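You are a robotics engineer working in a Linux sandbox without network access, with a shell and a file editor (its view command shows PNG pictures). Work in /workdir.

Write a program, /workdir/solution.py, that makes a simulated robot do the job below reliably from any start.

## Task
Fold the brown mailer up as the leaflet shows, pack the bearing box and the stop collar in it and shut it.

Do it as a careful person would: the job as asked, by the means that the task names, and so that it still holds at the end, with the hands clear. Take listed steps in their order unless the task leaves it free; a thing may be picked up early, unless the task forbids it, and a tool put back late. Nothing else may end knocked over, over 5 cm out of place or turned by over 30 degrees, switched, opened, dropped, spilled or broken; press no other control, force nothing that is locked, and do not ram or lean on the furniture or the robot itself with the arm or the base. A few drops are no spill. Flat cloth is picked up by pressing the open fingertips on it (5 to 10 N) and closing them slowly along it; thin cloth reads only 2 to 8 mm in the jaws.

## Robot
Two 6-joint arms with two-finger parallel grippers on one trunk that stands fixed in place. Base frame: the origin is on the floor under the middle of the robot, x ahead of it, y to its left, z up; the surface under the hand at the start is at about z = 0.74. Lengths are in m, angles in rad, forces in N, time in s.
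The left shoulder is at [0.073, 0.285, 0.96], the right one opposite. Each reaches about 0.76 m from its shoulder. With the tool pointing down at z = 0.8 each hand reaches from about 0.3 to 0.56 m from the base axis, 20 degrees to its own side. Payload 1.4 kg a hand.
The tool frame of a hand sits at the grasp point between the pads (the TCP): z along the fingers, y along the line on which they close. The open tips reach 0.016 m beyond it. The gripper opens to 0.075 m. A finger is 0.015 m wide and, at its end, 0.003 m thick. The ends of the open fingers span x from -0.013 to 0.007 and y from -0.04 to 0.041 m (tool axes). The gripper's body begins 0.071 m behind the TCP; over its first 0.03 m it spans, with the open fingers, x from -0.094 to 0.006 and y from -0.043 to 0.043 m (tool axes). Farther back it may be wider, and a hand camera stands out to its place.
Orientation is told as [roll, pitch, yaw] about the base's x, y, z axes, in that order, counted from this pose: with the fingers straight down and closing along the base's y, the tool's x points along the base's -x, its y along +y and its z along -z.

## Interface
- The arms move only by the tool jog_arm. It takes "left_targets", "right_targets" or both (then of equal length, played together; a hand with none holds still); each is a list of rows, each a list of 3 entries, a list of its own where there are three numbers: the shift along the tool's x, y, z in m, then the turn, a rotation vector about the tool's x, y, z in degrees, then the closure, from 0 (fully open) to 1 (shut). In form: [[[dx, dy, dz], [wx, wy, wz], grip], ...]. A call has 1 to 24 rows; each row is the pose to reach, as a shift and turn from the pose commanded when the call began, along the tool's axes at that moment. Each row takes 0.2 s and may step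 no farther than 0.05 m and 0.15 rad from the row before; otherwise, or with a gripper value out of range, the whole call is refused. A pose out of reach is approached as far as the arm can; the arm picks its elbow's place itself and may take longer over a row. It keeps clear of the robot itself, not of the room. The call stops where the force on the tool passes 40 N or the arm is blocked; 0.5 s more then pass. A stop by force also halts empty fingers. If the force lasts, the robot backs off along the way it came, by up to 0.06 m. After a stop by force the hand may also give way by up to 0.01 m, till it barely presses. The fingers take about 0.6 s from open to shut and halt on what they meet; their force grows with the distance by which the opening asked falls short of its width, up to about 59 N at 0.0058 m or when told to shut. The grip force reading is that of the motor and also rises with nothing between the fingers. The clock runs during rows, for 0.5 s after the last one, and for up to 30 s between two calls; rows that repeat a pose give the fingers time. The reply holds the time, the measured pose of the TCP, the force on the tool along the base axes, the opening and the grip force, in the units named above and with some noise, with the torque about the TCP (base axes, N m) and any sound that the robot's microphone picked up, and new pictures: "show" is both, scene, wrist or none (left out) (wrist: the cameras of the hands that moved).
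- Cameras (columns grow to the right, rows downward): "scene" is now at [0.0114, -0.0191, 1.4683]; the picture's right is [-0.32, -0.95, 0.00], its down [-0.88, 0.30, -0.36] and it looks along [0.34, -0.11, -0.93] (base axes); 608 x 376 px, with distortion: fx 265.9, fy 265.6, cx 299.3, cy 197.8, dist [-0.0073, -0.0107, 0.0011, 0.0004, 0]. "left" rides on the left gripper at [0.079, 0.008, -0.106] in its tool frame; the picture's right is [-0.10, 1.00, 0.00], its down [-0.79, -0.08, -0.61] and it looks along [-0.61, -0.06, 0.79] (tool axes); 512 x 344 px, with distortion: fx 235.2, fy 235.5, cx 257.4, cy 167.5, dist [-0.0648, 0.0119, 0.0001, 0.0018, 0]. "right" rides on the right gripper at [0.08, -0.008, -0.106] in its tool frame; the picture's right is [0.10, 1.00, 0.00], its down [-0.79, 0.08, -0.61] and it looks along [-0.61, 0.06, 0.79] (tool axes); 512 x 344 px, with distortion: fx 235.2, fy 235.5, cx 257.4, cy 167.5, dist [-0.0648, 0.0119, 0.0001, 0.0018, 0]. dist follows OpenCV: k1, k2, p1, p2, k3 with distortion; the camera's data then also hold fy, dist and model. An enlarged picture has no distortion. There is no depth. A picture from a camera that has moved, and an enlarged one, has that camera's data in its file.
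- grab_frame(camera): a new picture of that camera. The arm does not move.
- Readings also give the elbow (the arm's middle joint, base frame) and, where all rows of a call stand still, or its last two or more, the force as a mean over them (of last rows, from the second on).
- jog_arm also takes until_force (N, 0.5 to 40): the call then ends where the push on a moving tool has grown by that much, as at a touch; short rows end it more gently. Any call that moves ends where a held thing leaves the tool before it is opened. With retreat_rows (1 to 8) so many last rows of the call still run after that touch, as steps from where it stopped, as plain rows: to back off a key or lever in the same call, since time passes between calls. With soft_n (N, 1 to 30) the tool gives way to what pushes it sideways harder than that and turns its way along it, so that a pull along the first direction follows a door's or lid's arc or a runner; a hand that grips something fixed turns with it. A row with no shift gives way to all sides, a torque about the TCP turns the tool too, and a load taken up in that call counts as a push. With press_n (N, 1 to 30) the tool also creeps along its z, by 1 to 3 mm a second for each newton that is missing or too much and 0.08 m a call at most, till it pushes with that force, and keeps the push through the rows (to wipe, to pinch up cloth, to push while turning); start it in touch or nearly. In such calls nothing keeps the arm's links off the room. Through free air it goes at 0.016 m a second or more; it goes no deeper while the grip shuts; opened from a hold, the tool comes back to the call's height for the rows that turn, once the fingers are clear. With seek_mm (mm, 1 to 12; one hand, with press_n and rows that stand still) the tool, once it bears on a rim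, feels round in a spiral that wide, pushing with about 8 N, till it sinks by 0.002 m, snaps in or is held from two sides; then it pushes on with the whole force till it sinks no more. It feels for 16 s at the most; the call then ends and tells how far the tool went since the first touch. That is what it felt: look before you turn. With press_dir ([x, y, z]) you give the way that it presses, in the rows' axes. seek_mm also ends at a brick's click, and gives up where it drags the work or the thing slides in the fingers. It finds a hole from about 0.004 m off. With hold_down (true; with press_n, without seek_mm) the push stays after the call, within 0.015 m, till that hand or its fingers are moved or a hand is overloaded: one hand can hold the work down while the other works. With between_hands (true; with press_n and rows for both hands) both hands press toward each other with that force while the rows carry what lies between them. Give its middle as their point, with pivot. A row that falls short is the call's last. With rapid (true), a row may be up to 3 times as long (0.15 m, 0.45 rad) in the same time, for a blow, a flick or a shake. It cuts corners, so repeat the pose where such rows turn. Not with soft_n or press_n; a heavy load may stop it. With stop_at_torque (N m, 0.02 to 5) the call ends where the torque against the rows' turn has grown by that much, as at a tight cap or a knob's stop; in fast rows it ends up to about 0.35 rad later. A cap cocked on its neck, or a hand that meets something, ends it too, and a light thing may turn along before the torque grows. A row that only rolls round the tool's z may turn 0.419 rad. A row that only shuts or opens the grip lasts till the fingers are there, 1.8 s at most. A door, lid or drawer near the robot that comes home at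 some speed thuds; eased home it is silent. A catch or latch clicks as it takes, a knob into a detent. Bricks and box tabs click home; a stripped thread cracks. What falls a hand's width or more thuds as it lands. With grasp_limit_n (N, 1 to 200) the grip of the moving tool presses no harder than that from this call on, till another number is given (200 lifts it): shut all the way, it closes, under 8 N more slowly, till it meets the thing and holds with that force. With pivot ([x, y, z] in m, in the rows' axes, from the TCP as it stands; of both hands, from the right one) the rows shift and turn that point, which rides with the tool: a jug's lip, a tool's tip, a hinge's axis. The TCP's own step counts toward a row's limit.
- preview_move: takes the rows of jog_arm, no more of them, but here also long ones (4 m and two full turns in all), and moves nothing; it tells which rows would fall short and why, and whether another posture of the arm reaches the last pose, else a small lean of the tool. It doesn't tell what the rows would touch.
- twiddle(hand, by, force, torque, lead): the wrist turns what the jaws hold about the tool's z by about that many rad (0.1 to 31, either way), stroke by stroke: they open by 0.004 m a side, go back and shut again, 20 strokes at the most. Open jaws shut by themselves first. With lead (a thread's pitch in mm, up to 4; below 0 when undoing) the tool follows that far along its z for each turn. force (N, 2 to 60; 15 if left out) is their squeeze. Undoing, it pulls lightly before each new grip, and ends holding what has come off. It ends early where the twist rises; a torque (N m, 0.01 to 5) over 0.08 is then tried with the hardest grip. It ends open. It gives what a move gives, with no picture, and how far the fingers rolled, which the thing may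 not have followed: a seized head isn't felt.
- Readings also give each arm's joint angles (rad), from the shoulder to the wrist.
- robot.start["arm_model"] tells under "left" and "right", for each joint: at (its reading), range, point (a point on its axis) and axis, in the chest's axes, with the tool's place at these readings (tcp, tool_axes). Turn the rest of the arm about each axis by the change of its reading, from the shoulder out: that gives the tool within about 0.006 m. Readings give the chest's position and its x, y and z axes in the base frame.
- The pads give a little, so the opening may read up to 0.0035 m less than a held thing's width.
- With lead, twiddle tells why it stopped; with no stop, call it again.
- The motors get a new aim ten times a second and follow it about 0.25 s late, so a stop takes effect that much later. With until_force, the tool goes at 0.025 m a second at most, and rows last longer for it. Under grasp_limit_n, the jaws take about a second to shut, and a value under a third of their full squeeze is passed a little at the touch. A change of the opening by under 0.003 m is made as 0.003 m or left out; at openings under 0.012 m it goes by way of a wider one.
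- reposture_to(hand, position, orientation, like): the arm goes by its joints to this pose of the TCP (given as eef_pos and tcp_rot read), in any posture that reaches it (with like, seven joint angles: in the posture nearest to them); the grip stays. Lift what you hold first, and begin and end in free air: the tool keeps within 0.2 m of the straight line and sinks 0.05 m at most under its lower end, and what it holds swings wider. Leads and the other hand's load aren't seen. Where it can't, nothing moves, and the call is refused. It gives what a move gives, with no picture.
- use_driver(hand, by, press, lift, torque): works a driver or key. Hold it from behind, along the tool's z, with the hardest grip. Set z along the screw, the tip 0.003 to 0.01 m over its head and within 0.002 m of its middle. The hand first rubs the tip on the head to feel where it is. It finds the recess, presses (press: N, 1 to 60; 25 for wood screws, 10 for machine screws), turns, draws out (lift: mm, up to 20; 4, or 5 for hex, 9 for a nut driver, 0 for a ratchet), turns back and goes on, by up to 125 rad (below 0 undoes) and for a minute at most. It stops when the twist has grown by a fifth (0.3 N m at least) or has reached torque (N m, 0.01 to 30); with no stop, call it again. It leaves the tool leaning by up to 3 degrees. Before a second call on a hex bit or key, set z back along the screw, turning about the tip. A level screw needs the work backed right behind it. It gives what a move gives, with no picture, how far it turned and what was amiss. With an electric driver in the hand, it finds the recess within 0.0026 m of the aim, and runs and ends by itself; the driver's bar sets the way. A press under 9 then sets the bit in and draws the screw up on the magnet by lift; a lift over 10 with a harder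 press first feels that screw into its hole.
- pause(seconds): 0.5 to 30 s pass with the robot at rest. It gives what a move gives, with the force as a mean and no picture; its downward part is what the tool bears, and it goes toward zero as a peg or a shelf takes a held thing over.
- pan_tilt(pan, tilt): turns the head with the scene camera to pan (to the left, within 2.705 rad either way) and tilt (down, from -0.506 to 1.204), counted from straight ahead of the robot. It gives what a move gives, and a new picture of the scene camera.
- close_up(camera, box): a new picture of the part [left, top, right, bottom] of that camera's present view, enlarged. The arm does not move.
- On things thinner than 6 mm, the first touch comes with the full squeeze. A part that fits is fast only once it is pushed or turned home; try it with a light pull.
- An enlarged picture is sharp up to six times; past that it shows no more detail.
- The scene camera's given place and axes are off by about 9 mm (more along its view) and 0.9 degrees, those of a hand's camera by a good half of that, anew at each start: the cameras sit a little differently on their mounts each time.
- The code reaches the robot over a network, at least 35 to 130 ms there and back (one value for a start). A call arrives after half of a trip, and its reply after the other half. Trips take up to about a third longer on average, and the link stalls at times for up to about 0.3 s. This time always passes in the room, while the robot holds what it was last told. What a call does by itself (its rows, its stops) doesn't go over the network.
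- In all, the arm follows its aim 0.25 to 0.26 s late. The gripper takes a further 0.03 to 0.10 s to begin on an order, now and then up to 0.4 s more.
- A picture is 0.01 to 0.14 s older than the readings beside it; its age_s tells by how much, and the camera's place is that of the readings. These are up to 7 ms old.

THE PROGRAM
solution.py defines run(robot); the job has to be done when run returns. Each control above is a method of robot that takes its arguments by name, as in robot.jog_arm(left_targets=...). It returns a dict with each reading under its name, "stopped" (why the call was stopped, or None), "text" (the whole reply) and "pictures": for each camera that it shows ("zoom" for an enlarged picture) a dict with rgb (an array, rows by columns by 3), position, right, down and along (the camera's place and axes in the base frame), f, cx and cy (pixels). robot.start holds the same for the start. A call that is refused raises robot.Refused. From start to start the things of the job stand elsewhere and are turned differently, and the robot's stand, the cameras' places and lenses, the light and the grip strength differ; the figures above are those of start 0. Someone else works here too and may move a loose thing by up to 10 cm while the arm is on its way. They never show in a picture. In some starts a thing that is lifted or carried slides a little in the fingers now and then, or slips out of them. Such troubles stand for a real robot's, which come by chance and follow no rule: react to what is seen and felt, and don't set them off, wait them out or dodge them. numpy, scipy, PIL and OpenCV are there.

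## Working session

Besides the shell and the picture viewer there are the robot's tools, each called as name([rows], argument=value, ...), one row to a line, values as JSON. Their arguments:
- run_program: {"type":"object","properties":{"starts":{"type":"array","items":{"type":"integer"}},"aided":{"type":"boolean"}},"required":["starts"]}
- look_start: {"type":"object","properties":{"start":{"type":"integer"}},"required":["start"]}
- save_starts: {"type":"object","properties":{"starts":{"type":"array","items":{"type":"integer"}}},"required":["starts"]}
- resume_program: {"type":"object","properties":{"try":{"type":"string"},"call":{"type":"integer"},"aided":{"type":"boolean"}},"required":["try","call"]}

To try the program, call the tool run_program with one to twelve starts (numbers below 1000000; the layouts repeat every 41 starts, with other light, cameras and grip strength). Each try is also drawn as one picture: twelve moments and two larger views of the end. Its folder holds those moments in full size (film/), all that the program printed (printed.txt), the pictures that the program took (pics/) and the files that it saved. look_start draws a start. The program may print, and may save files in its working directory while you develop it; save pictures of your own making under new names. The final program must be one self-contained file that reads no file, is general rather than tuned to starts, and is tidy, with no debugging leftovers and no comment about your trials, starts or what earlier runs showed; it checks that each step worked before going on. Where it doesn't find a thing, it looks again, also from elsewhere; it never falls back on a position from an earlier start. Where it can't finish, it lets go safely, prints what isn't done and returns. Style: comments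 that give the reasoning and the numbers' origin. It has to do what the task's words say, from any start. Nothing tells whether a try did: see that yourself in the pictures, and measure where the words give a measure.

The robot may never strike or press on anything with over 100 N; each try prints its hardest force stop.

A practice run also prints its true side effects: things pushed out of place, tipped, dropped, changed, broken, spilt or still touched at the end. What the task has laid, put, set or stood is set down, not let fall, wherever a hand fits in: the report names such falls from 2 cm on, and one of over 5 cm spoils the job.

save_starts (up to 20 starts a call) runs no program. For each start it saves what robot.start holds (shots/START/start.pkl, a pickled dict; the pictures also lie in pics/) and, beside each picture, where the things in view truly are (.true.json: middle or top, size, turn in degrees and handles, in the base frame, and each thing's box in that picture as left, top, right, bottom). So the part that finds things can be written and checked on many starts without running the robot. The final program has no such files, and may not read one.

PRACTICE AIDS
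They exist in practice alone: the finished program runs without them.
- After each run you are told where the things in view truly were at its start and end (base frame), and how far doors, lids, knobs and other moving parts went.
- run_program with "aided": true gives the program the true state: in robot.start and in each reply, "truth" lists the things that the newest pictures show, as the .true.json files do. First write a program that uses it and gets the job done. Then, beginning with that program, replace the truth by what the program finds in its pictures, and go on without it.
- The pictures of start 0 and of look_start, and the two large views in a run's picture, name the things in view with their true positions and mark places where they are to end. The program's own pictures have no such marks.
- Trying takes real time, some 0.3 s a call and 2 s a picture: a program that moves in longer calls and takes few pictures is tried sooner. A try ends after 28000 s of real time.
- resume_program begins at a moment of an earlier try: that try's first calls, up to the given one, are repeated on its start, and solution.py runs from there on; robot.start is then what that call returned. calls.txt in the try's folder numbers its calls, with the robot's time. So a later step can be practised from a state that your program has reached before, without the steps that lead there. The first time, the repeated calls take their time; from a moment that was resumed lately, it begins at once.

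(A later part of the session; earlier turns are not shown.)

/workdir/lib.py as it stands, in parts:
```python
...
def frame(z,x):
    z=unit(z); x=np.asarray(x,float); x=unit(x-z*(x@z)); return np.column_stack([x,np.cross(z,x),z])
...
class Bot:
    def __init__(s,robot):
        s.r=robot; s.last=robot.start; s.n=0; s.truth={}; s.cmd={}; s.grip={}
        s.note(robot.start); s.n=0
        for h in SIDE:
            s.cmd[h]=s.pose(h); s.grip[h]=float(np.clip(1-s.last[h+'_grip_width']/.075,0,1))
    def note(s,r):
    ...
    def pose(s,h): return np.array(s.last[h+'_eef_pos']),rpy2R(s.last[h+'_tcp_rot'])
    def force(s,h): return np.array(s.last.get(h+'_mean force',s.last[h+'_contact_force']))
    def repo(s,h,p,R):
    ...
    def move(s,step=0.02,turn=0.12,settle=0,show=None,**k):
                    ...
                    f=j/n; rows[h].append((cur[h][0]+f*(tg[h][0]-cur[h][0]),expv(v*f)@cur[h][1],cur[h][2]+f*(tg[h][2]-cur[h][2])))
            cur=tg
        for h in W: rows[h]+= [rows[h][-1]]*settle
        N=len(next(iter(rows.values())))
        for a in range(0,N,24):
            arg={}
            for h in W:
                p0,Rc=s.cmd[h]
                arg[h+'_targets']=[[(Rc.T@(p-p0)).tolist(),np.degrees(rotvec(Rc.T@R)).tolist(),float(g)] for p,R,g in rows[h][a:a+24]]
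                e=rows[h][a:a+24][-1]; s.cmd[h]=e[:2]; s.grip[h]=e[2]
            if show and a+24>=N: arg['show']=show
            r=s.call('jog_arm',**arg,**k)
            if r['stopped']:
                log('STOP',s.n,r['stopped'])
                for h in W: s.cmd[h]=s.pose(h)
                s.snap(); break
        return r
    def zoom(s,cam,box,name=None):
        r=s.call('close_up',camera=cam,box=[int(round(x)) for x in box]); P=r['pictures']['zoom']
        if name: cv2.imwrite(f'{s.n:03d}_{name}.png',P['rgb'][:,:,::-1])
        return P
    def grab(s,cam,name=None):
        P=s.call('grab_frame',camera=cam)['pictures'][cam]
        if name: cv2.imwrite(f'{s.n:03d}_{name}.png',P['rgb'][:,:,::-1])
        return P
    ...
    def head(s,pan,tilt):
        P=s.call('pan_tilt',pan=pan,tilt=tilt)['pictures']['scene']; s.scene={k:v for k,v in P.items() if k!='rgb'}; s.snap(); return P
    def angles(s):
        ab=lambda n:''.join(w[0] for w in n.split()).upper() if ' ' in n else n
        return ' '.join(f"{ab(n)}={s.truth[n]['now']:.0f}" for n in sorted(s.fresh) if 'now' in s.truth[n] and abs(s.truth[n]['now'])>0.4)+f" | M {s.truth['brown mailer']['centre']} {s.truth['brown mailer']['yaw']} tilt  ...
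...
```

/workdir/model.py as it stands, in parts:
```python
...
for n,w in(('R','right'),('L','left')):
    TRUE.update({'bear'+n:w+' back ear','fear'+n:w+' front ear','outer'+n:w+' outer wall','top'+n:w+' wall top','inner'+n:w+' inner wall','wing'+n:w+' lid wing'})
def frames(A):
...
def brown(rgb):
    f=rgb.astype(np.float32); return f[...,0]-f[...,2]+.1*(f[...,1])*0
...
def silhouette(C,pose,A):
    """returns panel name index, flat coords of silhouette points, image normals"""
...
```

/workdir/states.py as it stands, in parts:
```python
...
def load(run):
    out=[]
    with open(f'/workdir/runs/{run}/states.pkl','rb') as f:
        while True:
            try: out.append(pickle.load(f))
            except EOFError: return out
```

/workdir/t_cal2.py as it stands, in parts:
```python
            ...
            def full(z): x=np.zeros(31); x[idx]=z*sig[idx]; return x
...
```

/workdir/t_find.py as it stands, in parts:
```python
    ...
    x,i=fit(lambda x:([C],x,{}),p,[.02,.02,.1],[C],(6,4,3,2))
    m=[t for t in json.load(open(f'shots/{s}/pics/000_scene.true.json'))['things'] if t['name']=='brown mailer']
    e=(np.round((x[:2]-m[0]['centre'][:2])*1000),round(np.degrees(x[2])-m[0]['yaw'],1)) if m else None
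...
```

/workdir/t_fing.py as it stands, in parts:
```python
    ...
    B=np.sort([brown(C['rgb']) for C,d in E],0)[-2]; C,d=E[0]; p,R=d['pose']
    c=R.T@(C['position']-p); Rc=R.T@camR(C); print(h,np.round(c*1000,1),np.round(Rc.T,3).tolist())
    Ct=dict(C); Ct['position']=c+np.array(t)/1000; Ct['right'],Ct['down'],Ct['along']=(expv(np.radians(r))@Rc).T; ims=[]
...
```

View /workdir/v/a.png

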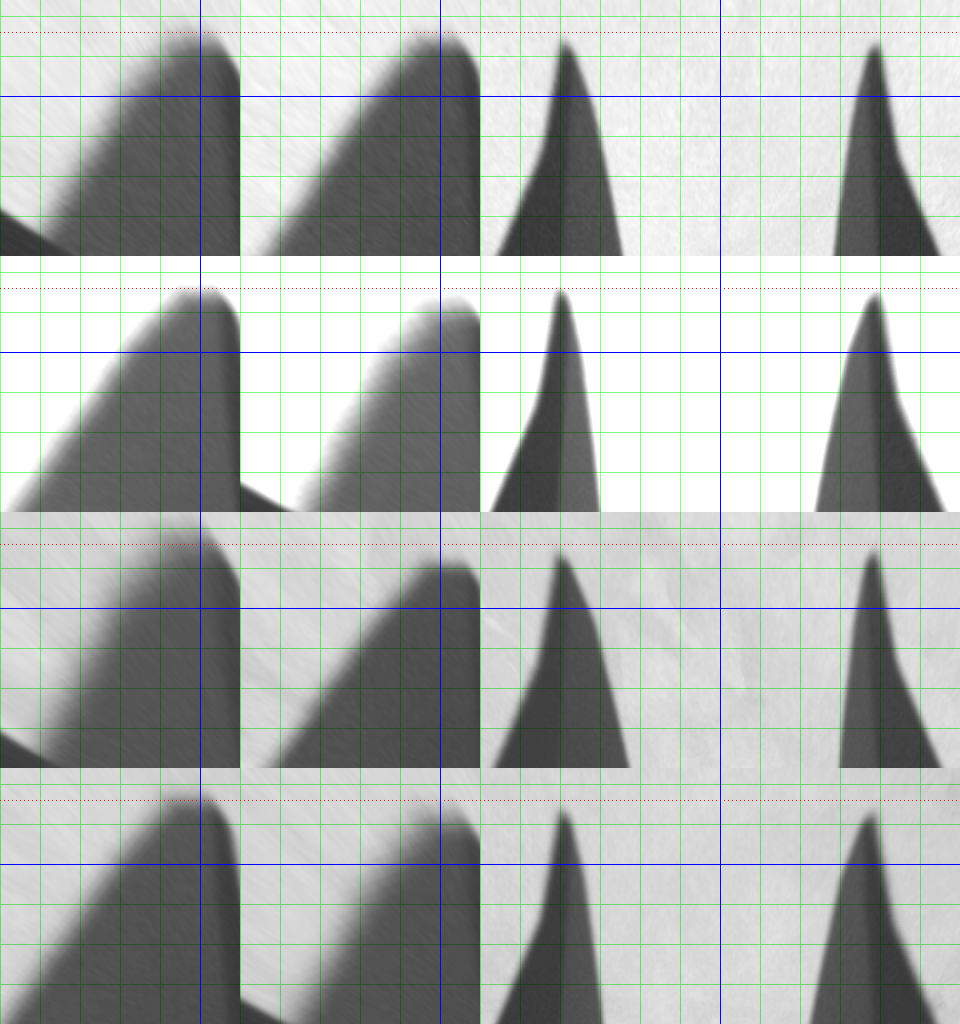

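```bash
mkdir -p /workdir/src && cd /workdir/src && cat > a_geom.py <<'E'
import cv2
import numpy as np
from scipy.optimize import least_squares
from scipy.spatial.transform import Rotation

TABLE = 740.0                       # height of the bench top in the base frame
SIDE = {'left': 1, 'right': -1}     # sign of each shoulder's y in the base frame
UP = np.array([0.0, 0.0, 1.0])


class Failed(Exception):
    """A step did not work out and cannot be repeated with any hope."""


# ---------------------------------------------------------------- geometry

def vec(*v):
    return np.array(v, float)


def unit(v):
    return np.asarray(v, float) / np.linalg.norm(v)


def sin(deg):
    return np.sin(np.radians(deg))


def cos(deg):
    return np.cos(np.radians(deg))


def wrap(deg):
    return (deg + 180) % 360 - 180


def turn(axis, deg):
    """Rotation about axis 0, 1 or 2."""
    i, j = (axis + 1) % 3, (axis + 2) % 3
    R = np.eye(3)
    R[i, i] = R[j, j] = cos(deg)
    R[j, i] = sin(deg)
    R[i, j] = -R[j, i]
    return R


def rot(v):
    return Rotation.from_rotvec(v, degrees=True).as_matrix()


def rotvec(R):
    return Rotation.from_matrix(R).as_rotvec(degrees=True)


def pose(R=np.eye(3), p=(0, 0, 0)):
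    T = np.eye(4)
    T[:3, :3], T[:3, 3] = R, p
    return T


def inverse(T):
    return pose(T[:3, :3].T, -T[:3, :3].T @ T[:3, 3])


def apply(T, points):
    return np.asarray(points, float) @ T[:3, :3].T + T[:3, 3]


def nudge(v):
    """Pose of a small shift v[:3] and turn v[3:6]."""
    return pose(rot(v[3:6]), v[:3])


def as_nudge(T):
    return np.r_[T[:3, 3], rotvec(T[:3, :3])]


def on_table(place):
    """Pose of a thing that lies on the bench at place = (x, y, yaw)."""
    return pose(turn(2, place[2]), (place[0], place[1], TABLE))


def block(xs, ys, zs):
    return np.array([(x, y, z) for x in xs for y in ys for z in zs], float)
E
cat > b_arm.py <<'E'
from a_geom import *  #DEV


# ---------------------------------------------------------------- the arms

# Link lengths and joint ranges are those of robot.start["arm_model"].
JOINT_AXES = (2, 1, 1, 1, 0, 2)
LINKS = np.array([(20, 0, 0), (0, 0, 264), (-60, 0, 245), (0, 0, 74), (0, 0, 0), (44, 0, 166.3)])
JOINT_LOW = vec(-148, -88, 2, -88, -88, -118)
JOINT_HIGH = vec(148, 118, 175, 88, 88, 118)
TOOL_DOWN = np.diag([-1.0, 1.0, -1.0])     # roll, pitch and yaw count from here
OPENING = 75.0
TIP = 16.0                                 # the fingertips lie this far beyond the TCP

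# Give of the joints in rad per N m, measured by pressing on the bench: the motors'
# springs, which the readings show, and the gears behind them, which they do not.
MOTOR_GIVE = 1 / vec(80, 80, 80, 10, 10, 10)
GEAR_GIVE = vec(0.0005, 0.0005, 0.002, 0.01, 0.015, 0.02)

# What is calibrated for an arm, with its usual value and spread: six joint zeros,
# shift and tilt of the shoulder, shift and tilt of the hand camera on its mount.
ARM_USUAL = np.r_[np.zeros(6), 0, 0, -4, 0, -1.1, 0, np.zeros(6)]
ARM_SPREAD = vec(1.2, 1.2, 1.7, 2.3, 1.7, 1.5, 9, 4, 5, 0.3, 0.6, 0.3, 4, 4, 4, 0.4, 0.4, 0.4)


class Arm:
    """Kinematics of one arm, and the link between its readings and its true pose."""

    def __init__(self, name):
        self.name = name
        self.shoulder = vec(60, 300 * SIDE[name], 960)
        self.errors = ARM_USUAL.copy()

    def joints(self, reply):
        """The six real joints out of the seven that are read, the same way round on both arms."""
        j, s = np.degrees(reply[self.name + '_joint angles']), -SIDE[self.name]
        return vec(s * j[0], j[1], j[3], j[4], s * (j[5] - 90), s * j[6])

    def chain(self, q):
        """Tool pose, and a point on each joint's axis with that axis."""
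        p, R, points, axes = self.shoulder, np.eye(3), [], []
        for axis, angle, link in zip(JOINT_AXES, q, LINKS):
            points.append(p)
            axes.append(R[:, axis])
            R = R @ turn(axis, angle)
            p = p + R @ link
        return pose(R, p), np.array(points), np.array(axes)

    def solve(self, T):
        """Joint angles for a tool pose, and how many degrees are left to the nearest limit."""
        wrist = apply(T, -LINKS[5]) - self.shoulder
        swing = np.degrees(np.arctan2(wrist[1], wrist[0]))
        M = turn(2, -swing) @ T[:3, :3]
        pitch = np.degrees(np.arctan2(M[0, 2], M[2, 2])) % 360
        out = np.hypot(*wrist[:2]) - LINKS[0, 0] - LINKS[3, 2] * sin(pitch)
        up = wrist[2] - LINKS[3, 2] * cos(pitch)
        a, b = LINKS[1, 2], np.linalg.norm(LINKS[2])
        stretch = (out ** 2 + up ** 2 - a ** 2 - b ** 2) / (2 * a * b)
        bend = np.degrees(np.arccos(np.clip(stretch, -1, 1)))
        lean = np.degrees(np.arctan2(out, up) - np.arctan2(b * sin(bend), a + b * cos(bend)))
        elbow = bend + np.degrees(np.arctan2(-LINKS[2, 0], LINKS[2, 2]))
        q = vec(swing, lean, elbow, wrap(pitch - lean - elbow),
                np.degrees(np.arcsin(np.clip(-M[1, 2], -1, 1))), np.degrees(np.arctan2(M[1, 0], M[1, 1])))
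        straight = bend - 15 - 100 * max(abs(stretch) - 1, 0)    # a straight elbow is a limit too
        return q, min((q - JOINT_LOW).min(), (JOINT_HIGH - q).min(), straight)

    def mounting(self, errors):
        return pose(p=self.shoulder) @ nudge(errors[6:12]) @ pose(p=-self.shoulder)

    def torques(self, q, point, force):
        _, points, axes = self.chain(q)
        return np.cross(axes, point - points) @ force / 1000

    def true_pose(self, q, errors=None, load=None):
        """Where the tool truly is at the readings q, with the force load on its tip."""
        errors = self.errors if errors is None else errors
        if load is not None:
            q = q + np.degrees(GEAR_GIVE * self.torques(q, apply(self.chain(q)[0], TIP * UP), load))
        return self.mounting(errors) @ self.chain(q + errors[:6])[0]

    def margin(self, T):
        return self.solve(self.aim(T))[1] if self.solve(T)[1] > -5 else self.solve(T)[1]

    def aim(self, T, point=None, force=None):
        """The pose to command so that the tool truly stands at T and pushes with force at point."""
        q = self.solve(inverse(self.mounting(self.errors)) @ T)[0]
        if force is not None:
            q = q + np.degrees((MOTOR_GIVE + GEAR_GIVE) * self.torques(q, point, force))
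        return self.chain(q - self.errors[:6])[0]

    def solids(self, q, width):
        """Hand and links as convex point sets in the base frame, a little oversize."""
        T, points, _ = self.chain(q + self.errors[:6])
        parts = [apply(T, part) for part in hand_solids(width)]
        for a, b, r in ((1, 2, 55), (2, 3, 50), (3, 4, 42)):
            cube = block((-r, r), (-r, r), (-r, r))
            parts.append(np.vstack([points[a] + cube, points[b] + cube]))
        return [apply(self.mounting(self.errors), part) for part in parts]


def hand_solids(width):
    """Fingers, rail, body and camera in tool axes, measured in pictures of the hand."""
    parts = []
    for s in (1, -1):
        # sections of a finger: height, its back edge and its thickness; the front edge is straight
        cuts = [block((back, 6), (s * width / 2, s * (width / 2 + thick)), (z,))
                for z, back, thick in ((16, -6, 2.5), (0, -21, 5.5), (-14, -32, 7.5), (-50, -62, 26), (-64, -94, 26))]
        parts += [np.vstack(pair) for pair in zip(cuts, cuts[1:])]
    return parts + [block((-94, 6), (-46, 46), (-87, -62)), block((-74, -14), (-30, 30), (-190, -87)),
                    block((-14, 70), (-12, 12), (-133, -113)), block((62, 100), (-25, 25), (-135, -95))]


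SHELF = block((-200, 168), (-450, 450), (895, 922))     # the plate that carries the arms
E
cat > c_mailer.py <<'E'
from b_arm import *  #DEV


# ---------------------------------------------------------------- the mailer

def arc(x, y, radius, start, end, count):
    return [(x + radius * cos(a), y + radius * sin(a)) for a in np.linspace(start, end, count)]


def mirrored(half):
    return half + [(-x, y) for x, y in half[::-1]]


# The die cut, measured in enlarged pictures of the flat blank. The mailer frame has its
# origin under the middle of the base, x to the right, y toward the lid and z up.
CARD = 3.0
WALL_Y = 56.5       # creases of the front and back wall
WALL = 63.0         # height of all walls
EAR_X, EAR = 90.0, 51.0
SIDE_X = 93.3       # crease of an outer side wall
INNER_X, INNER = 163.0, 60.0
LID_Y, WING_X, TUCK_Y = 119.5, 82.0, 229.2


def cut_panels():
    """name: (parent, point on its crease, direction in which it lies from there, outline)"""
    panels = {
        'base': (None, (0, 0), (0, 0), mirrored([(SIDE_X, -WALL_Y), (SIDE_X, WALL_Y)])),
        'front': ('base', (0, -WALL_Y), (0, -1),
                  mirrored([(EAR_X, -WALL_Y), (EAR_X, -119)] + arc(0, -119, 11, 0, 75, 4))),
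        'back': ('base', (0, WALL_Y), (0, 1), mirrored([(EAR_X, WALL_Y), (EAR_X, LID_Y)])),
        'lid': ('back', (0, LID_Y), (0, 1), mirrored([(WING_X, LID_Y), (WING_X, TUCK_Y)])),
        'tuck': ('lid', (0, TUCK_Y), (0, 1), mirrored([(76.5, TUCK_Y)] + arc(56.5, 266, 20, 0, 90, 5)))}
    ear = [(90, 59.5), (137, 59.5), (141, 63), (141, 103), (117, 116.5), (90, 117.5)]
    inner = [(163, 53.5), (223, 50.5), (223, 40), (226, 38), (226, 20), (223, 18)]
    for s, side in ((1, 'right '), (-1, 'left ')):
        for name, parent, x, outline in (
                ('back ear', 'back', EAR_X, ear),
                ('front ear', 'front', EAR_X, [(x, -y) for x, y in ear]),
                ('outer', 'base', SIDE_X, [(93.3, -57.5), (156.3, -57.5), (156.3, 57.5), (93.3, 57.5)]),
                ('top', side + 'outer', SIDE_X + WALL, [(156.3, -57.5), (163, -57.5), (163, 57.5), (156.3, 57.5)]),
                ('inner', side + 'top', INNER_X, inner + [(x, -y) for x, y in inner[::-1]]),
                ('wing', 'lid', WING_X, [(82, 123), (90, 123), (106, 130), (122, 144), (131, 157), (134.5, 168),
                                         (134.5, 205), (82, 222.5)])):
            panels[side + name] = (parent, (s * x, 0), (s, 0), [(s * x, y) for x, y in outline])
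    return panels


PANELS = cut_panels()


def panel_poses(angles):
    """For each panel, the pose that takes its flat outline to the mailer frame.

    The creases lie in the middle of the card, which is z = 0 of the flat outline."""
    poses = {}
    for name, (parent, crease, way, _) in PANELS.items():
        if parent is None:
            poses[name] = pose(p=CARD / 2 * UP)
            continue
        angle, crease = angles.get(name, 0), vec(*crease, 0)
        R = turn(1, -angle * way[0]) if way[0] else turn(0, angle * way[1])
        poses[name] = poses[parent] @ pose(R, crease - R @ crease)
    return poses


def edge_samples(outline, step=7):
    """Points along an outline, with the outward normal at each."""
    corners = np.array(outline, float)
    following = np.roll(corners, -1, 0)
    hand = np.sign(np.sum(corners[:, 0] * following[:, 1] - corners[:, 1] * following[:, 0]))
    points, normals = [], []
    for a, b in zip(corners, following):
        count = int(round(np.linalg.norm(b - a) / step))
        along = unit(b - a)
        points += [(*(a + (b - a) * (i + 0.5) / count), 0) for i in range(count)]
        normals += [(hand * along[1], -hand * along[0], 0)] * count
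    return np.array(points), np.array(normals)


def dense_outline(outline, step=25):
    """The outline in short pieces, which stay straight enough under a lens's distortion."""
    corners = [vec(x, y, 0) for x, y in outline]
    return np.vstack([np.linspace(a, b, int(np.linalg.norm(b - a) / step) + 1, endpoint=False)
                      for a, b in zip(corners, corners[1:] + corners[:1])])


EDGES = {name: edge_samples(panel[3]) for name, panel in PANELS.items()}
RINGS = {name: dense_outline(panel[3]) for name, panel in PANELS.items()}
E
cat > d_vision.py <<'E'
from c_mailer import *  #DEV


# ---------------------------------------------------------------- pictures

class Picture:
    """A picture with its lens, the pose that the robot tells for it, and what the robot hides."""

    def __init__(self, data):
        self.rgb = data['rgb'].astype(np.float32)
        self.size = self.rgb.shape[:2]
        self.focal = vec(data['f'], data.get('fy') or data['f'])
        self.centre = vec(data['cx'], data['cy'])
        self.lens = np.array(data['dist'] if data.get('dist') is not None else np.zeros(5), float)
        axes = Rotation.from_matrix(np.column_stack([data['right'], data['down'], data['along']]))
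        self.told = pose(axes.as_matrix(), 1000 * np.asarray(data['position']))
        self.pose = self.told
        self.hidden = np.zeros(self.size, np.uint8)
        # Red less blue tells card from bench, robot and leaflet, and mixes linearly at an edge.
        self.brown = cv2.GaussianBlur(self.rgb[..., 0] - self.rgb[..., 2], (0, 0), 0.6)

    def pixels(self, points):
        """Projects points given in the camera's axes; those far out of view stay just outside."""
        xy = points[:, :2] / np.maximum(points[:, 2:], 5)
        xy /= np.maximum(np.linalg.norm(xy, axis=1, keepdims=True) / 1.8, 1)
        (x, y), (k1, k2, p1, p2, k3) = xy.T, self.lens
        r = x * x + y * y
        skew = np.column_stack([2 * p1 * x * y + p2 * (r + 2 * x * x), p1 * (r + 2 * y * y) + 2 * p2 * x * y])
        return self.centre + self.focal * (xy * (1 + k1 * r + k2 * r * r + k3 * r ** 3)[:, None] + skew)

    def project(self, points):
        return self.pixels(apply(inverse(self.pose), points))

    def lookup(self, image, pixels, outside):
        i = np.round(pixels).astype(int)
        inside = (i >= 3).all(1) & (i[:, 0] < self.size[1] - 3) & (i[:, 1] < self.size[0] - 3)
        return np.where(inside, image[np.clip(i[:, 1], 0, self.size[0] - 1),
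                                      np.clip(i[:, 0], 0, self.size[1] - 1)], outside)

    def hide(self, solids, margin):
        """Marks where these parts of the robot stand in the picture."""
        self.hidden[:] = 0
        for solid in solids:
            points = apply(inverse(self.pose), solid)
            if points[:, 2].min() > 15:
                cv2.fillConvexPoly(self.hidden, cv2.convexHull(self.pixels(points).astype(np.int32)), 1)
        self.hidden = cv2.dilate(self.hidden, np.ones((2 * margin + 1, 2 * margin + 1), np.uint8))

    def from_above(self, grid, height):
        """Colours at the grid's cells on a level plane, and which of them are in sight."""
        pixels = self.project(np.column_stack([grid.points, np.full(len(grid.points), TABLE + height)]))
        seen = self.lookup(self.hidden, pixels, 1).reshape(grid.shape) == 0
        pixels = pixels.astype(np.float32).reshape(*grid.shape, 2)
        return cv2.remap(cv2.GaussianBlur(self.rgb, (0, 0), 0.6), pixels, None, cv2.INTER_LINEAR), seen


class Grid:
    """Cells on the bench; the first index runs along the base's x, the second along its y."""

    def __init__(self, low, high, step):
        self.low, self.step = np.asarray(low, float), step
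        x, y = np.meshgrid(*(np.arange(a, b, step) for a, b in zip(low, high)), indexing='ij')
        self.shape, self.points = x.shape, np.column_stack([x.ravel(), y.ravel()])

    def point(self, index):
        return self.low + self.step * np.asarray(index)

    def index(self, point):
        return (np.asarray(point)[..., :2] - self.low) / self.step

    def fill(self, outlines):
        mask = np.zeros(self.shape, np.uint8)
        for outline in outlines:
            cv2.fillPoly(mask, [np.round(8 * self.index(outline)[:, ::-1]).astype(np.int32)], 1, shift=3)
        return mask


def warmth(rgb):
    """About 0.2 for card, 0.4 for brass, 0 for grey things and -0.4 for the bearing box's blue."""
    return (rgb[..., 0] - rgb[..., 2]) / (rgb.sum(-1) + 15)


def footprint(place, angles):
    """Outlines of all panels as seen from straight above."""
    return [apply(on_table(place) @ T, RINGS[name]) for name, T in panel_poses(angles).items()]


def match_blank(picture, centre, reach, yaws):
    """Best place of the flat blank within reach of centre, and the share of it that is seen brown."""
    step, radius = 4, 310
    grid = Grid(centre - reach - radius, centre + reach + radius + 1, step)
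    rgb, seen = picture.from_above(grid, CARD)
    votes = np.where(warmth(rgb) > 0.08, 1, -0.5).astype(np.float32) * seen
    stencil, best = Grid((-radius, -radius), (radius + 1, radius + 1), step), (-1, None)
    for yaw in yaws:
        mask = stencil.fill(footprint((0, 0, yaw), {}))
        weights = 2 * mask.astype(np.float32) - cv2.dilate(mask, np.ones((9, 9), np.uint8))
        scores = cv2.matchTemplate(votes, weights, cv2.TM_CCORR) / mask.sum()
        if scores.max() > best[0]:
            best = scores.max(), vec(*grid.point(np.unravel_index(scores.argmax(), scores.shape)) + radius, yaw)
    return best[1], best[0]


def card_silhouette(picture, poses):
    """Points of the card that should stand against the background: (panel, points, picture normals)."""
    cover = np.zeros(picture.size, np.uint8)
    for name, T in poses.items():
        for z in (-CARD / 2, 0, CARD / 2):
            ring = picture.pixels(apply(T, RINGS[name] + z * UP))
            cv2.fillPoly(cover, [np.round(8 * ring).astype(np.int32)], 1, shift=3)
    found = []
    for name, T in poses.items():
        points, outward = EDGES[name]
        normals = picture_normals(picture, T, points, outward, UP)
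        across = picture.pixels(apply(T, points + UP)) - picture.pixels(apply(T, points))
        points = points + CARD / 2 * np.sign(np.sum(across * normals, 1))[:, None] * UP    # the face that sticks out
        pixels = picture.pixels(apply(T, points))
        free = (apply(T, points)[:, 2] > 30) & (picture.lookup(picture.hidden, pixels, 1) == 0)
        for ahead in (2.5, 4):
            free &= picture.lookup(cover, pixels + ahead * normals, 1) == 0
        found.append((name, points[free], normals[free]))
    return found


def picture_normals(picture, T, points, outward, face):
    """Unit normals in the picture of edges that lie in a face."""
    here = picture.pixels(apply(T, points))
    along = picture.pixels(apply(T, points + np.cross(outward, face))) - here
    normals = along[:, ::-1] * (1, -1) / (np.linalg.norm(along, axis=1, keepdims=True) + 1e-9)
    return normals * np.sign(np.sum((picture.pixels(apply(T, points + outward)) - here) * normals, 1))[:, None]


# Outer edge and end of an open finger, as (y, z) in the plane x = 6 that faces the hand camera.
FINGER_EDGE = [(37.5, 15), (39.9, 15), (42, 6), (44.8, -14), (57, -40)]


def finger_silhouette(picture, poses):
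    """Like card_silhouette for the open fingers; the card is behind them, so the normals point in."""
    points, outward = [], []
    for a, b in zip(FINGER_EDGE, FINGER_EDGE[1:]):
        a, b = vec(6, *a), vec(6, *b)
        for share in np.linspace(0.25, 0.75, 3):
            points += [a + share * (b - a), (a + share * (b - a)) * (1, -1, 1)]
            outward += [np.cross((1, 0, 0), unit(b - a)), np.cross((1, 0, 0), unit(b - a)) * (1, -1, 1)]
    points = np.array(points)
    return [('hand', points, -picture_normals(picture, poses['hand'], points, np.array(outward), (1, 0, 0)))]


def seek_edges(picture, pixels, normals, reach):
    """How far along each normal the brown falls off most steeply; nan where it does not."""
    steps = np.arange(-reach - 1.5, reach + 1.6, 0.5)
    line = pixels[:, None] + steps[None, :, None] * normals[:, None]
    along = (normals[:, ::-1] * (-1, 1))[:, None]
    profile = sum(cv2.remap(picture.brown, (line + k * along).astype(np.float32), None, cv2.INTER_LINEAR,
                            borderMode=cv2.BORDER_REPLICATE) for k in (-1, 0, 1)) / 3
    fall, steps = profile[:, :-4] - profile[:, 4:], steps[2:-2]
    best = np.clip(np.argmax(fall * (1 - 0.3 * (steps / reach) ** 2), 1), 1, len(steps) - 2)
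    a, b, c = (fall[np.arange(len(fall)), best + k] for k in (-1, 0, 1))
    offset = steps[best] + 0.25 * np.clip((a - c) / np.minimum(a - 2 * b + c, -1e-6), -2, 2)
    return np.where((b > 6) & (abs(offset) < reach), offset, np.nan)    # 6 is well over the grain


class EdgeFit:
    """Moves a model until its silhouette lies on the brown edges of the pictures.

    model(x) gives, for each picture, the poses of its parts in that camera's axes. The search
    narrows from round to round, and edges far from the model count less and less."""

    def __init__(self, pictures, model, start, spread, reaches, silhouette=card_silhouette):
        start, spread = np.array(start, float), np.array(spread, float)
        self.x, self.weight = start.copy(), np.zeros((len(start), len(start)))
        self.hits, self.samples = {}, {}
        for reach in reaches:
            edges, self.samples = [], {}
            for k, (picture, poses) in enumerate(zip(pictures, model(self.x))):
                for name, points, normals in silhouette(picture, poses):
                    self.samples[name] = self.samples.get(name, 0) + len(points)
                    if len(points):
                        pixels = picture.pixels(apply(poses[name], points))
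                        offset = seek_edges(picture, pixels, normals, reach)
                        ok = np.isfinite(offset)
                        edges.append((k, name, points[ok], (pixels + offset[:, None] * normals)[ok], normals[ok]))
            if not sum(len(edge[2]) for edge in edges):
                return

            def misses(x):
                poses = model(x)
                return [np.sum((pictures[k].pixels(apply(poses[k][name], points)) - pixels) * normals, 1)
                        for k, name, points, pixels, normals in edges]

            miss, step, scale = np.concatenate(misses(self.x)), np.zeros(len(start)), max(reach / 4, 0.5)
            slopes = np.column_stack([(np.concatenate(misses(self.x + 0.01 * d)) - miss) / 0.01
                                      for d in np.diag(spread)])
            for _ in range(6):
                trust = 0.5 / scale ** 2 / (1 + ((miss + slopes @ step) / scale) ** 2) ** 2
                weight = slopes.T @ (slopes * trust[:, None])
                step = -np.linalg.solve(weight + np.eye(len(start)),
                                        slopes.T @ (trust * miss) + (self.x - start) / spread)
            self.x, self.weight = self.x + step * spread, weight / np.outer(spread, spread)
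        for edge, miss in zip(edges, misses(self.x)):
            self.hits[edge[1]] = self.hits.get(edge[1], 0) + int(np.sum(abs(miss) < 1.5))

    def count(self, names=None):
        return sum(self.hits.get(name, 0) for name in names or self.hits)

    def share(self, names=None):
        """Share of the expected edge points that were found where the model has them."""
        return self.count(names) / max(sum(self.samples.get(name, 0) for name in names or self.samples), 1)

    def whitener(self, floor):
        """Matrix that turns an error in x into units of its uncertainty, which is at least floor."""
        loose = np.linalg.inv(self.weight + 1e-4 * np.eye(len(self.x)))
        return np.linalg.cholesky(np.linalg.inv(loose + np.diag(np.square(floor)))).T
E
cat > e_calib.py <<'E'
from d_vision import *  #DEV


# ---------------------------------------------------------------- calibration

SCENE_SPREAD = vec(7, 7, 8, 0.7, 0.7, 0.7)      # the scene camera's stated 9 mm and 0.9 degrees
SIGHT_FLOOR = vec(0.5, 0.5, 0.5, 0.1, 0.1, 0.1)  # play in the joints, which no model removes


class Calibration:
    """Finds the errors of both arms and all cameras from views of the flat blank.

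    The blank is a target of known shape, so each view gives the camera's pose over it. The
    fingers in the same view give the camera's pose on the hand. All views together, with the
    errors' usual spread, fix one frame in which arms and cameras agree to a millimetre or two."""

    def __init__(self, arms):
        self.arms, self.scene = arms, np.zeros(6)
        self.places, self.sights, self.mounts = [], [], []

    def camera(self, picture, scene=None, errors=None):
        """True pose of the camera that took the picture."""
        if picture.arm is None:
            return picture.told @ nudge(self.scene if scene is None else scene)
        errors = picture.arm.errors if errors is None else errors[picture.arm.name]
        return picture.arm.true_pose(picture.joints, errors) @ picture.mount @ nudge(errors[12:])

    def add(self, picture):
        """Takes in a view of the blank at the newest place; tells whether it was of use."""
        place = self.places[-1]
        seen_at, _ = match_blank(picture, place[:2], 48, place[2] + np.arange(-6, 7, 2))
        flat, best = panel_poses({}), None
        for guess in (seen_at, place):
            camera = inverse(on_table(guess)) @ picture.pose
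            for reaches in ((14, 9, 5), (5, 3, 2, 2)):
                fit = EdgeFit([picture], lambda x: [{n: inverse(camera @ nudge(x)) @ T for n, T in flat.items()}],
                              np.zeros(6), (15, 15, 15, 3, 3, 3), reaches)
                camera = camera @ nudge(fit.x)
            if best is None or fit.count() > best[0].count():
                best = fit, camera
            if fit.share() > 0.85:
                break
        fit, camera = best
        log('sight', picture.arm and picture.arm.name, fit.count(), round(fit.share(), 2))  #DEV
        if fit.count() < 50 or fit.share() < 0.65:
            return False
        self.sights.append((picture, len(self.places) - 1, camera, fit.whitener(SIGHT_FLOOR)))
        if picture.arm is not None:
            fit = EdgeFit([picture], lambda x: [{'hand': inverse(picture.mount @ nudge(x))}],
                          picture.arm.errors[12:], ARM_SPREAD[12:], (14, 8, 4, 2), finger_silhouette)
            log('  fingers', fit.count(), fit.x.round(1))  #DEV
            if fit.count() >= 18:
                self.mounts.append((picture.arm.name, fit.x, fit.whitener((1, 1, 1, 0.1, 0.1, 0.1))))
        self.adjust()
        return True

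    def adjust(self):
        usual = np.concatenate([np.zeros(6), ARM_USUAL, ARM_USUAL] + self.places)
        spread = np.concatenate([SCENE_SPREAD, ARM_SPREAD, ARM_SPREAD] + [vec(100, 100, 20)] * len(self.places))

        def split(z):
            x = usual + z * spread
            return x[:6], {'left': x[6:24], 'right': x[24:42]}, list(x[42:].reshape(-1, 3))

        def misfit(z):
            scene, errors, places = split(z)
            return np.concatenate(
                [white @ as_nudge(inverse(on_table(places[k]) @ camera) @ self.camera(picture, scene, errors))
                 for picture, k, camera, white in self.sights]
                + [white @ (errors[name][12:] - mount) for name, mount, white in self.mounts] + [z])

        now = np.concatenate([self.scene, self.arms['left'].errors, self.arms['right'].errors] + self.places)
        result = least_squares(misfit, (now - usual) / spread, loss='soft_l1', f_scale=2, max_nfev=6)
        self.scene, errors, self.places = split(result.x)
        self.cost = result.cost  #DEV
        for name, arm in self.arms.items():
            arm.errors = errors[name]
E
cat > dev.py <<'E'
import numpy as np
np.set_printoptions(precision=2,suppress=True,linewidth=200,legacy='1.25')
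_f=None; ECHO=False
def log(*a):
    global _f
    if ECHO: print(*a); return
    if _f is None: _f=open('log.txt','a')
    print(*a,file=_f,flush=True)
E
sed -i 's/^import cv2$/from dev import log  #DEV\nimport cv2/' a_geom.py
cat > /workdir/t_cal3.py <<'E'
import sys; sys.path.insert(0,'/workdir/src')
import dev; dev.ECHO=True
from e_calib import *
import pickle,time
for run in sys.argv[2:]:
    O,M,D=pickle.load(open(f'runs/{run}/cal.pkl','rb')); _,D2=pickle.load(open(f'runs/{run}/cal2.pkl','rb'))
    arms={h:Arm(h) for h in SIDE}; cal=Calibration(arms); N=int(sys.argv[1]); t=time.time()
    def mk(h,C,d):
        P=Picture(C); P.arm=arms.get(h)
        if d:
            P.joints=P.arm.joints({h+'_joint angles':d['j']}); P.mount=inverse(P.arm.chain(P.joints)[0])@P.told
        P.pose=cal.camera(P)
        P.hide(P.arm.solids(P.joints,75)[:9] if d else [SHELF],8 if d else 2); return P
    P=mk(*D[0]); pl,sc=match_blank(P,vec(400,-50),300,np.arange(-180,180,4)); cal.places.append(pl); cal.add(P)
    for i in list(range(1,N+1))+list(range(19,19+N)): cal.add(mk(*D[i]))
    print('cost',cal.cost,'time',time.time()-t,cal.places,O)
    G=on_table([O[0]*1000,O[1]*1000,np.degrees(np.arctan2(M[1,0],M[0,0]))])@inverse(on_table(cal.places[0]))
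    for h in SIDE:
        er=[]
        for hh,C,d,v,H,n,tot in D2:
            if hh==h and n>90:
                P=mk(h,C,d); Tt=P.told.copy(); Tt[:3,3]+=v[:3]*1000; Tt[:3,:3]=rot(np.degrees(v[3:]))@Tt[:3,:3]; l=apply(inverse(P.mount),TIP*UP)
                er.append(apply(G@P.pose,l)-apply(Tt,l))
        print(h,arms[h].errors.round(1),'mean',np.mean(er,0),'sd',np.std(er,0))
E
cd /workdir; python3 t_cal3.py 4 016_start9 016_start17 | tr -s ' '
```

```text
sight None 199 1.0
sight left 114 0.97
 fingers 18 [ 0.2 4.3 -1.9 -0. 0.1 0.1]
sight left 102 0.94
 fingers 12 [-0.1 4.1 0.3 -0.1 0. -0. ]
sight left 90 0.91
 fingers 21 [-1.3 4.3 -1.8 -0. 0.5 0.2]
sight left 91 0.95
 fingers 24 [-0.4 4.1 -1.3 -0. 0.4 0.2]
sight right 91 0.9
 fingers 24 [-0.2 -2.5 -1.3 0.3 0. -0.1]
sight right 75 0.9
 fingers 12 [-1.5 -3.4 -1.6 0.2 -0.2 -0. ]
sight right 57 0.95
 fingers 10 [-1.6 -3.4 -1.5 0.3 -0.1 -0. ]
sight right 86 0.97
 fingers 12 [-0.7 -2.4 -1.7 0.3 -0.2 -0.1]
cost 38.34804307286959 time 3.528066396713257 [array([336.25, 14.7 , -95.82])] [0.34 0.02 0.74]
left [ 0.7 1.2 -0.4 -0.3 1.2 -0.5 -5.2 0.8 2.2 0.1 -0.3 0. -1.7 4.7 -1.8 -0.1 0.5 0.2] mean [0.94 0.01 0.09] sd [1.02 1.44 1.08]
right [-0.2 0.5 1.1 1.8 -1.8 0.9 7.3 -2.8 -5.1 -0.1 -1.2 -0. -1.4 -1.1 -1.5 0.2 -0.2 0. ] mean [ 0.65 0.21 -0.13] sd [1.05 1.76 0.86]
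sight None 238 0.98
sight left 99 0.97
 fingers 6 [ 1.8 -1.3 -0.7 0. 0.1 -0. ]
sight left 42 0.91
sight left 64 0.88
 fingers 6 [ 1.8 -0.8 -0.3 0. 0. -0. ]
sight left 152 0.97
 fingers 12 [5.4 2.9 3.7 0.1 0.1 0.1]
sight right 95 0.89
 fingers 24 [1. 0.3 3.8 0.1 0.1 0. ]
sight right 57 0.72
 fingers 12 [ 2.2 -1.1 1.5 0.1 -0. -0.1]
sight right 96 0.96
 fingers 23 [-0.5 -1.2 4.3 0. 0.1 0. ]
sight right 91 0.88
 fingers 15 [-0.9 -1.9 3.6 -0.2 0.5 0. ]
cost 32.129783250998194 time 3.2041056156158447 [array([ 419.69, -51.46, -103.8 ])] [ 0.42 -0.05 0.74]
left [-0.7 -0.1 0.8 0.1 -1.8 1. 5.7 -1.1 -4.2 0. -0.7 -0. 7.2 4.7 5.2 0.2 0. -0.1] mean [ 0.76 1.23 -0.52] sd [1.35 1.48 0.95]
right [ 0.7 0.2 -0.8 -1.4 0.6 -1.6 -7.1 0.5 -10.4 0.1 -1.2 0. -1.6 0.4 3.8 -0.3 0.5 0.1] mean [-0.14 0.75 -1.16] sd [1.32 1.59 2.06]
```

```bash
cd /workdir/src && cat > f_rig.py <<'E'
from e_calib import *  #DEV
import pickle  #DEV


# ---------------------------------------------------------------- moving and looking

# Moves are written in a frame that lies on the bench, mostly the mailer's. AHEAD is the
# frame of a mailer that squarely faces the robot: x to the robot's right, y away from it.
AHEAD = -90.0
UPRIGHT = turn(2, -AHEAD) @ TOOL_DOWN      # fingers down, closing along x, camera toward -y


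def attitude(lean_x, lean_y, roll):
    """An upright hand, rolled about the vertical and then leant over toward +x and +y."""
    return rot((-lean_y, lean_x, 0)) @ turn(2, roll) @ UPRIGHT


def attitude_of(R):
    back = -R[:, 2]
    lean = back[:2] * np.degrees(np.arccos(np.clip(back[2], -1, 1))) / (np.linalg.norm(back[:2]) + 1e-9)
    camera = rot((-lean[1], lean[0], 0)).T @ R[:, 0]
    return vec(*lean, np.degrees(np.arctan2(camera[0], -camera[1])))


class Way:
    """A waypoint in the base frame, kept as numbers that may be interpolated.

    point is where the tip of one finger's pad (finger = 1 or -1, along the tool's y) or the
    middle between both tips (0) is to be, and force is what it is to exert there."""

    def __init__(self, numbers):
        self.numbers = numbers
        self.point, self.force = numbers[0:3], numbers[3:6]
        self.width, self.offset = numbers[9], vec(0, numbers[10], TIP)
        R = turn(2, AHEAD) @ attitude(*numbers[6:9])
        self.pose = pose(R, self.point - R @ self.offset)

    @staticmethod
    def at(place, point, lean, width=0, finger=0, force=(0, 0, 0)):
        """From a point, lean (x, y, roll) and force given in the frame at place."""
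        frame, extra = on_table(place), wrap(place[2] - AHEAD)
        lean = turn(2, extra) @ vec(*lean) + extra * UP
        return Way(np.r_[apply(frame, point), frame[:3, :3] @ force, lean, width, finger * width / 2])

    def toward(self, other, share):
        return Way(self.numbers + share * (other.numbers - self.numbers))

    def but(self, point=None, force=None, width=None):
        numbers = self.numbers.copy()
        for part, value in ((slice(0, 3), point), (slice(3, 6), force)):
            if value is not None:
                numbers[part] = value
        if width is not None:
            numbers[9:] = width, numbers[10] * width / max(self.width, 1e-6)
        return Way(numbers)


class Rig:
    """The robot, with moves through true waypoints and pictures with true poses."""

    def __init__(self, robot):
        self.robot, self.reply = robot, robot.start
        self.arms = {hand: Arm(hand) for hand in SIDE}
        self.calibration = Calibration(self.arms)
        self.commanded, self.way, self.sounds = {}, {}, []
        self.calls, self.truth = 0, {}  #DEV
        for hand in SIDE:
            self.take_pose(hand)

    def call(self, name, **arguments):
        self.calls += 1  #DEV
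        reply = getattr(self.robot, name)(**arguments)
        if 'left_joint angles' in reply:
            self.reply = reply
        self.note(name, reply)  #DEV
        return reply

    def joints(self, hand):
        return self.arms[hand].joints(self.reply)

    def width(self, hand):
        return 1000 * self.reply[hand + '_grip_width']

    def load(self, hand):
        """Force on the tool along the base axes."""
        return np.array(self.reply.get(hand + '_mean force', self.reply[hand + '_contact_force']), float)

    def tool(self, hand):
        return self.arms[hand].true_pose(self.joints(hand), load=self.load(hand))

    def point(self, hand):
        """Where the point of the present waypoint has truly got to."""
        return apply(self.tool(hand), self.way[hand].offset)

    def take_pose(self, hand):
        """Goes on from where the arm stands, as the robot does after a stop."""
        T, width = self.arms[hand].true_pose(self.joints(hand)), self.width(hand)
        old = self.way.get(hand)
        offset = old.offset if old else TIP * UP
        self.commanded[hand] = self.arms[hand].chain(self.joints(hand))[0]
        self.way[hand] = Way(np.r_[apply(T, offset), 0, 0, 0, attitude_of(turn(2, -AHEAD) @ T[:3, :3]),
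                                   old.width if old else width, offset[1]])

    def aim(self, hand, way):
        return self.arms[hand].aim(way.pose, way.point, way.force)

    def go(self, paths, step=45, settle=0, **options):
        """Plays {hand: waypoints} together, step mm in each row of 0.2 s; tells whether it got through."""
        paths = {hand: path if isinstance(path, list) else [path] for hand, path in paths.items()}
        rows, now = [], {hand: self.way[hand] for hand in paths}
        for i in range(max(map(len, paths.values()))):
            goal = {hand: path[min(i, len(path) - 1)] for hand, path in paths.items()}
            count = 1
            for hand in paths:
                before = self.aim(hand, now[hand]) if rows else self.commanded[hand]
                change = as_nudge(inverse(before) @ self.aim(hand, goal[hand]))
                # 8 degrees keep a row within the 0.15 rad that it may turn
                count = max(count, np.linalg.norm(change[:3]) / step, np.linalg.norm(change[3:]) / 8)
            count = int(np.ceil(count - 0.01))
            rows += [{hand: now[hand].toward(goal[hand], (k + 1) / count) for hand in paths} for k in range(count)]
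            now = goal
        return self.play(rows + rows[-1:] * settle, **options)

    def play(self, rows, **options):
        """Sends rows of waypoints, split where one would step too far, 24 to a call."""
        hands, steps = list(rows[0]), []
        before = {hand: self.commanded[hand] for hand in hands}
        for row in rows:
            change = {hand: as_nudge(inverse(before[hand]) @ self.aim(hand, row[hand])) for hand in hands}
            count = int(max(max(np.linalg.norm(c[:3]) / 49, np.linalg.norm(c[3:]) / 8.5) for c in change.values())) + 1
            steps += [(row, {hand: before[hand] @ nudge(change[hand] * (k + 1) / count) for hand in hands})
                      for k in range(count)]
            before = steps[-1][1]
        self.check(rows)  #DEV
        for first in range(0, len(steps), 24):
            chunk, targets = steps[first:first + 24], {}
            for hand in hands:
                shifts = [as_nudge(inverse(self.commanded[hand]) @ poses[hand]) for _, poses in chunk]
                targets[hand + '_targets'] = [
                    [(shift[:3] / 1000).tolist(), shift[3:].tolist(), float(np.clip(1 - row[hand].width / OPENING, 0, 1))]
                    for shift, (row, _) in zip(shifts, chunk)]
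                self.way[hand], self.commanded[hand] = chunk[-1][0][hand], chunk[-1][1][hand]
            if self.call('jog_arm', **targets, **options)['stopped']:
                for hand in hands:
                    self.take_pose(hand)
                return False
        return True

    def reachable(self, hand, way):
        """Whether the arm has joint range to spare there and the hand stays off the shelf."""
        arm = self.arms[hand]
        corners = apply(way.pose, np.vstack(hand_solids(way.width)))
        outside = np.maximum(np.maximum(SHELF.min(0) - corners, corners - SHELF.max(0)), 0)
        return arm.margin(way.pose) > 3 and np.linalg.norm(outside, axis=1).min() > 20

    def picture(self, data, hand=None):
        """A picture with its true pose and the robot's own parts marked."""
        picture = Picture(data)
        picture.arm = self.arms.get(hand)
        if hand:
            picture.joints = self.joints(hand)
            picture.mount = inverse(picture.arm.chain(picture.joints)[0]) @ picture.told
        picture.pose = self.calibration.camera(picture)
        solids = [SHELF]
        for name, arm in self.arms.items():
            solids += arm.solids(self.joints(name), self.width(name))
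        picture.hide(solids, 6 if hand else int(picture.focal[0] / 130))
        self.pictures = getattr(self, 'pictures', [])[-3:] + [picture]  #DEV
        return picture

    def hand_picture(self, hand):
        return self.picture(self.call('grab_frame', camera=hand)['pictures'][hand], hand)

    def scene_picture(self):
        """The head looks straight ahead and as far down as it can, and is never moved again."""
        self.overview = self.picture(self.call('pan_tilt', pan=0.0, tilt=1.2)['pictures']['scene'])
        return self.overview

    def close_up(self, points):
        """An enlarged part of the scene camera's view that holds these points."""
        pixels = self.overview.project(points)
        middle, half = (pixels.max(0) + pixels.min(0)) / 2, (pixels.max(0) - pixels.min(0)) / 2 + 6
        size = vec(*self.overview.size[::-1]) - 1
        half = np.minimum(max(half / size) * size, size / 2)
        middle = np.clip(middle, half, size - half)
        box = [int(round(v)) for v in (*(middle - half), *(middle + half))]
        return self.picture(self.call('close_up', camera='scene', box=box)['pictures']['zoom'])
    #DEV<
    def note(self, name, reply):
        for t in reply.get('truth') or []: self.truth[t['name'].replace('brown mailer ','')]=t
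        self.fresh=[t['name'].replace('brown mailer ','') for t in reply.get('truth') or []]
        if reply.get('stopped'): log('STOP',self.calls,reply['stopped'])
        for line in reply['text'].splitlines():
            if line and not line.startswith(('t:','left_','right_','chest','head','truth','{','[')) and 'picture' not in line and len(line)<400: log('  >',self.calls,line)
    def check(self, rows):
        for hand in rows[0]:
            m=min(self.arms[hand].margin(r[hand].pose) for r in rows)
            if m<2: log('REACH',self.calls+1,hand,round(m,1))
    #DEV>
E
cat > g_job.py <<'E'
from f_rig import *  #DEV


# ---------------------------------------------------------------- the job

class Job:
    def __init__(self, robot):
        self.rig = Rig(robot)
        self.place, self.angles = None, {}

    def rest(self, *hands, out=300):
        self.rig.go({hand: Way.at((0, 0, AHEAD), (-out * SIDE[hand], 340, 210), (0, 0, 0), OPENING) for hand in hands or SIDE})

    def find_mailer(self):
        rig = self.rig
        self.rest(out=420)
        picture = rig.scene_picture()
        place, share = match_blank(picture, vec(400, -50), 300, np.arange(-180, 180, 4))
        log('blank', place, share)
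        self.place = place

    def calibrate(self, leans):
        rig, calibration = self.rig, self.rig.calibration
        calibration.places.append(self.place)
        calibration.add(rig.close_up(np.vstack(footprint(self.place, {}))))
        spots = apply(on_table(self.place), [(0, y, 0) for y in range(0, 161, 20)])
        for hand in SIDE:
            s = -SIDE[hand]
            for (lean_x, lean_y, roll), height in leans:
                lean = (s * lean_x, lean_y, s * roll)
                sight = attitude(*lean) @ (-73, 0, 122)
                ways = [Way.at((*spot[:2], AHEAD), height * sight / sight[2], lean, OPENING) for spot in spots]
                ways = [way for way in ways if rig.reachable(hand, way)]
                if ways:
                    rig.go({hand: min(ways, key=lambda way: abs(way.point[0] - 400))}, settle=2)
                    calibration.add(rig.hand_picture(hand))
            self.rest(hand)
        self.place = calibration.places[-1]
        rig.overview.pose = calibration.camera(rig.overview)
        log('calibrated', calibration.cost, self.place, *('\n' + str(a.errors.round(1)) for a in rig.arms.values()))

    def locate(self, names=(), spread=15, angle_spread=20):
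        rig = self.rig
        picture = rig.close_up(np.vstack(footprint(self.place, self.angles)))
        camera = inverse(picture.pose)

        def model(x):
            frame = camera @ on_table(x[:3])
            return [{n: frame @ T for n, T in panel_poses({**self.angles, **dict(zip(names, x[3:]))}).items()}]
        fit = EdgeFit([picture], model, np.r_[self.place, [self.angles.get(n, 0) for n in names]],
                      [spread, spread, spread / 3] + [angle_spread] * len(names), (20, 14, 9, 5, 3, 2))
        log('locate', fit.x.round(1), 'moved', (fit.x[:3] - self.place).round(1), fit.count(), round(fit.share(), 2), self.true())
        self.place = fit.x[:3]
        self.angles.update(zip(names, fit.x[3:]))

    def slide(self, goal, press=6):
        rig, place = self.rig, self.place
        twist = wrap(goal[2] - place[2])
        def tip(hand, share, height, force=0):
            s = -SIDE[hand]
            centre = place[:2] + share * (goal[:2] - place[:2])
            return Way.at((*centre, AHEAD), turn(2, (share - 0.5) * twist) @ (75 * s, 0, height), (20 * s, -5, 45 * s), 0, 0, (0, 0, -force))
        rig.go({h: [tip(h, 0, 50), tip(h, 0, 12)] for h in SIDE})
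        rig.go({h: [tip(h, 0, CARD - 1), tip(h, 0, CARD, press)] for h in SIDE}, step=8, settle=1)
        self.st('down')
        rig.go({h: [tip(h, k, CARD, press) for k in np.linspace(0, 1, 6)[1:]] for h in SIDE}, step=20, settle=1)
        self.st('slid')
        rig.go({h: [rig.way[h].but(rig.point(h), (0, 0, 0)), rig.way[h].but(rig.point(h) + 50 * UP, (0, 0, 0))] for h in SIDE}, step=25)
        self.place = np.array(goal, float)
    #DEV<
    def true(self):
        T=self.rig.truth; ab=lambda n:''.join(w[0] for w in n.split()).upper() if ' ' in n else n
        if 'brown mailer' not in T: return ''
        m=T['brown mailer']
        return '| '+' '.join(f"{ab(n)}={T[n]['now']:.0f}" for n in sorted(self.rig.fresh) if 'now' in T[n] and abs(T[n]['now'])>0.6)+f" M{[round(1000*c) for c in m['centre']]} {m['yaw']}"+(f" tilt {m['tilt']}" if m['tilt'] else '')
    def st(self,tag,*hands):
        rig=self.rig; F=inverse(on_table(self.place))
        log(rig.calls,f"{rig.reply['t']:.0f}s",tag,*(f"{h[0]} {apply(F,rig.point(h)).round(1)} e{(F[:3,:3]@(rig.point(h)-rig.way[h].point)).round(0)} F{(F[:3,:3]@rig.load(h)).round(1)} w{rig.width(h):.1f}" for h in hands or SIDE),self.true())
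    def save(self,tag=''):
        r=self.rig.robot; self.rig.robot=None; rep=self.rig.reply; self.rig.reply={k:v for k,v in rep.items() if k!='pictures'}
        pickle.dump(self,open(f'state_{self.rig.calls}.pkl','wb')); self.rig.robot=r; log('SAVED',self.rig.calls,tag)
    @staticmethod
    def restore(robot,run,n):
        j=pickle.load(open(f'/workdir/runs/{run}/state_{n}.pkl','rb')); j.rig.robot=robot; return j
    #DEV>
E
cat > /workdir/solution.py <<'E'
import sys; sys.path.insert(0,'/workdir/src')
from g_job import *
def run(robot):
    j=Job(robot); j.find_mailer()
    j.calibrate([((10,-10,0),110),((35,0,20),75),((15,-20,85),100),((20,-15,-40),90)])
    j.slide(vec(350,0,-90)); j.rest(); j.locate(); j.save()
    j.slide(vec(350,0,-120),4); j.rest(); j.locate()
    j.slide(vec(390,0,-90),10); j.rest(); j.locate(); j.save()
E
cat > /workdir/rr <<'E'
#!/bin/bash
# rr [nlines] [nruns]: log of the newest run(s)
for d in $(ls -dt /workdir/runs/*/ | head -${2:-1} | sort); do echo $d; tr -s ' ' < $d/log.txt | sed 's/\[ /[/g; s/ \]/]/g; s/\. / /g; s/\.\]/]/g' | grep -v -E "${X:-^NOTHING}" | tail -${1:-60}; done; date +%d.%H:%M
E
```

```text
(no output)
```

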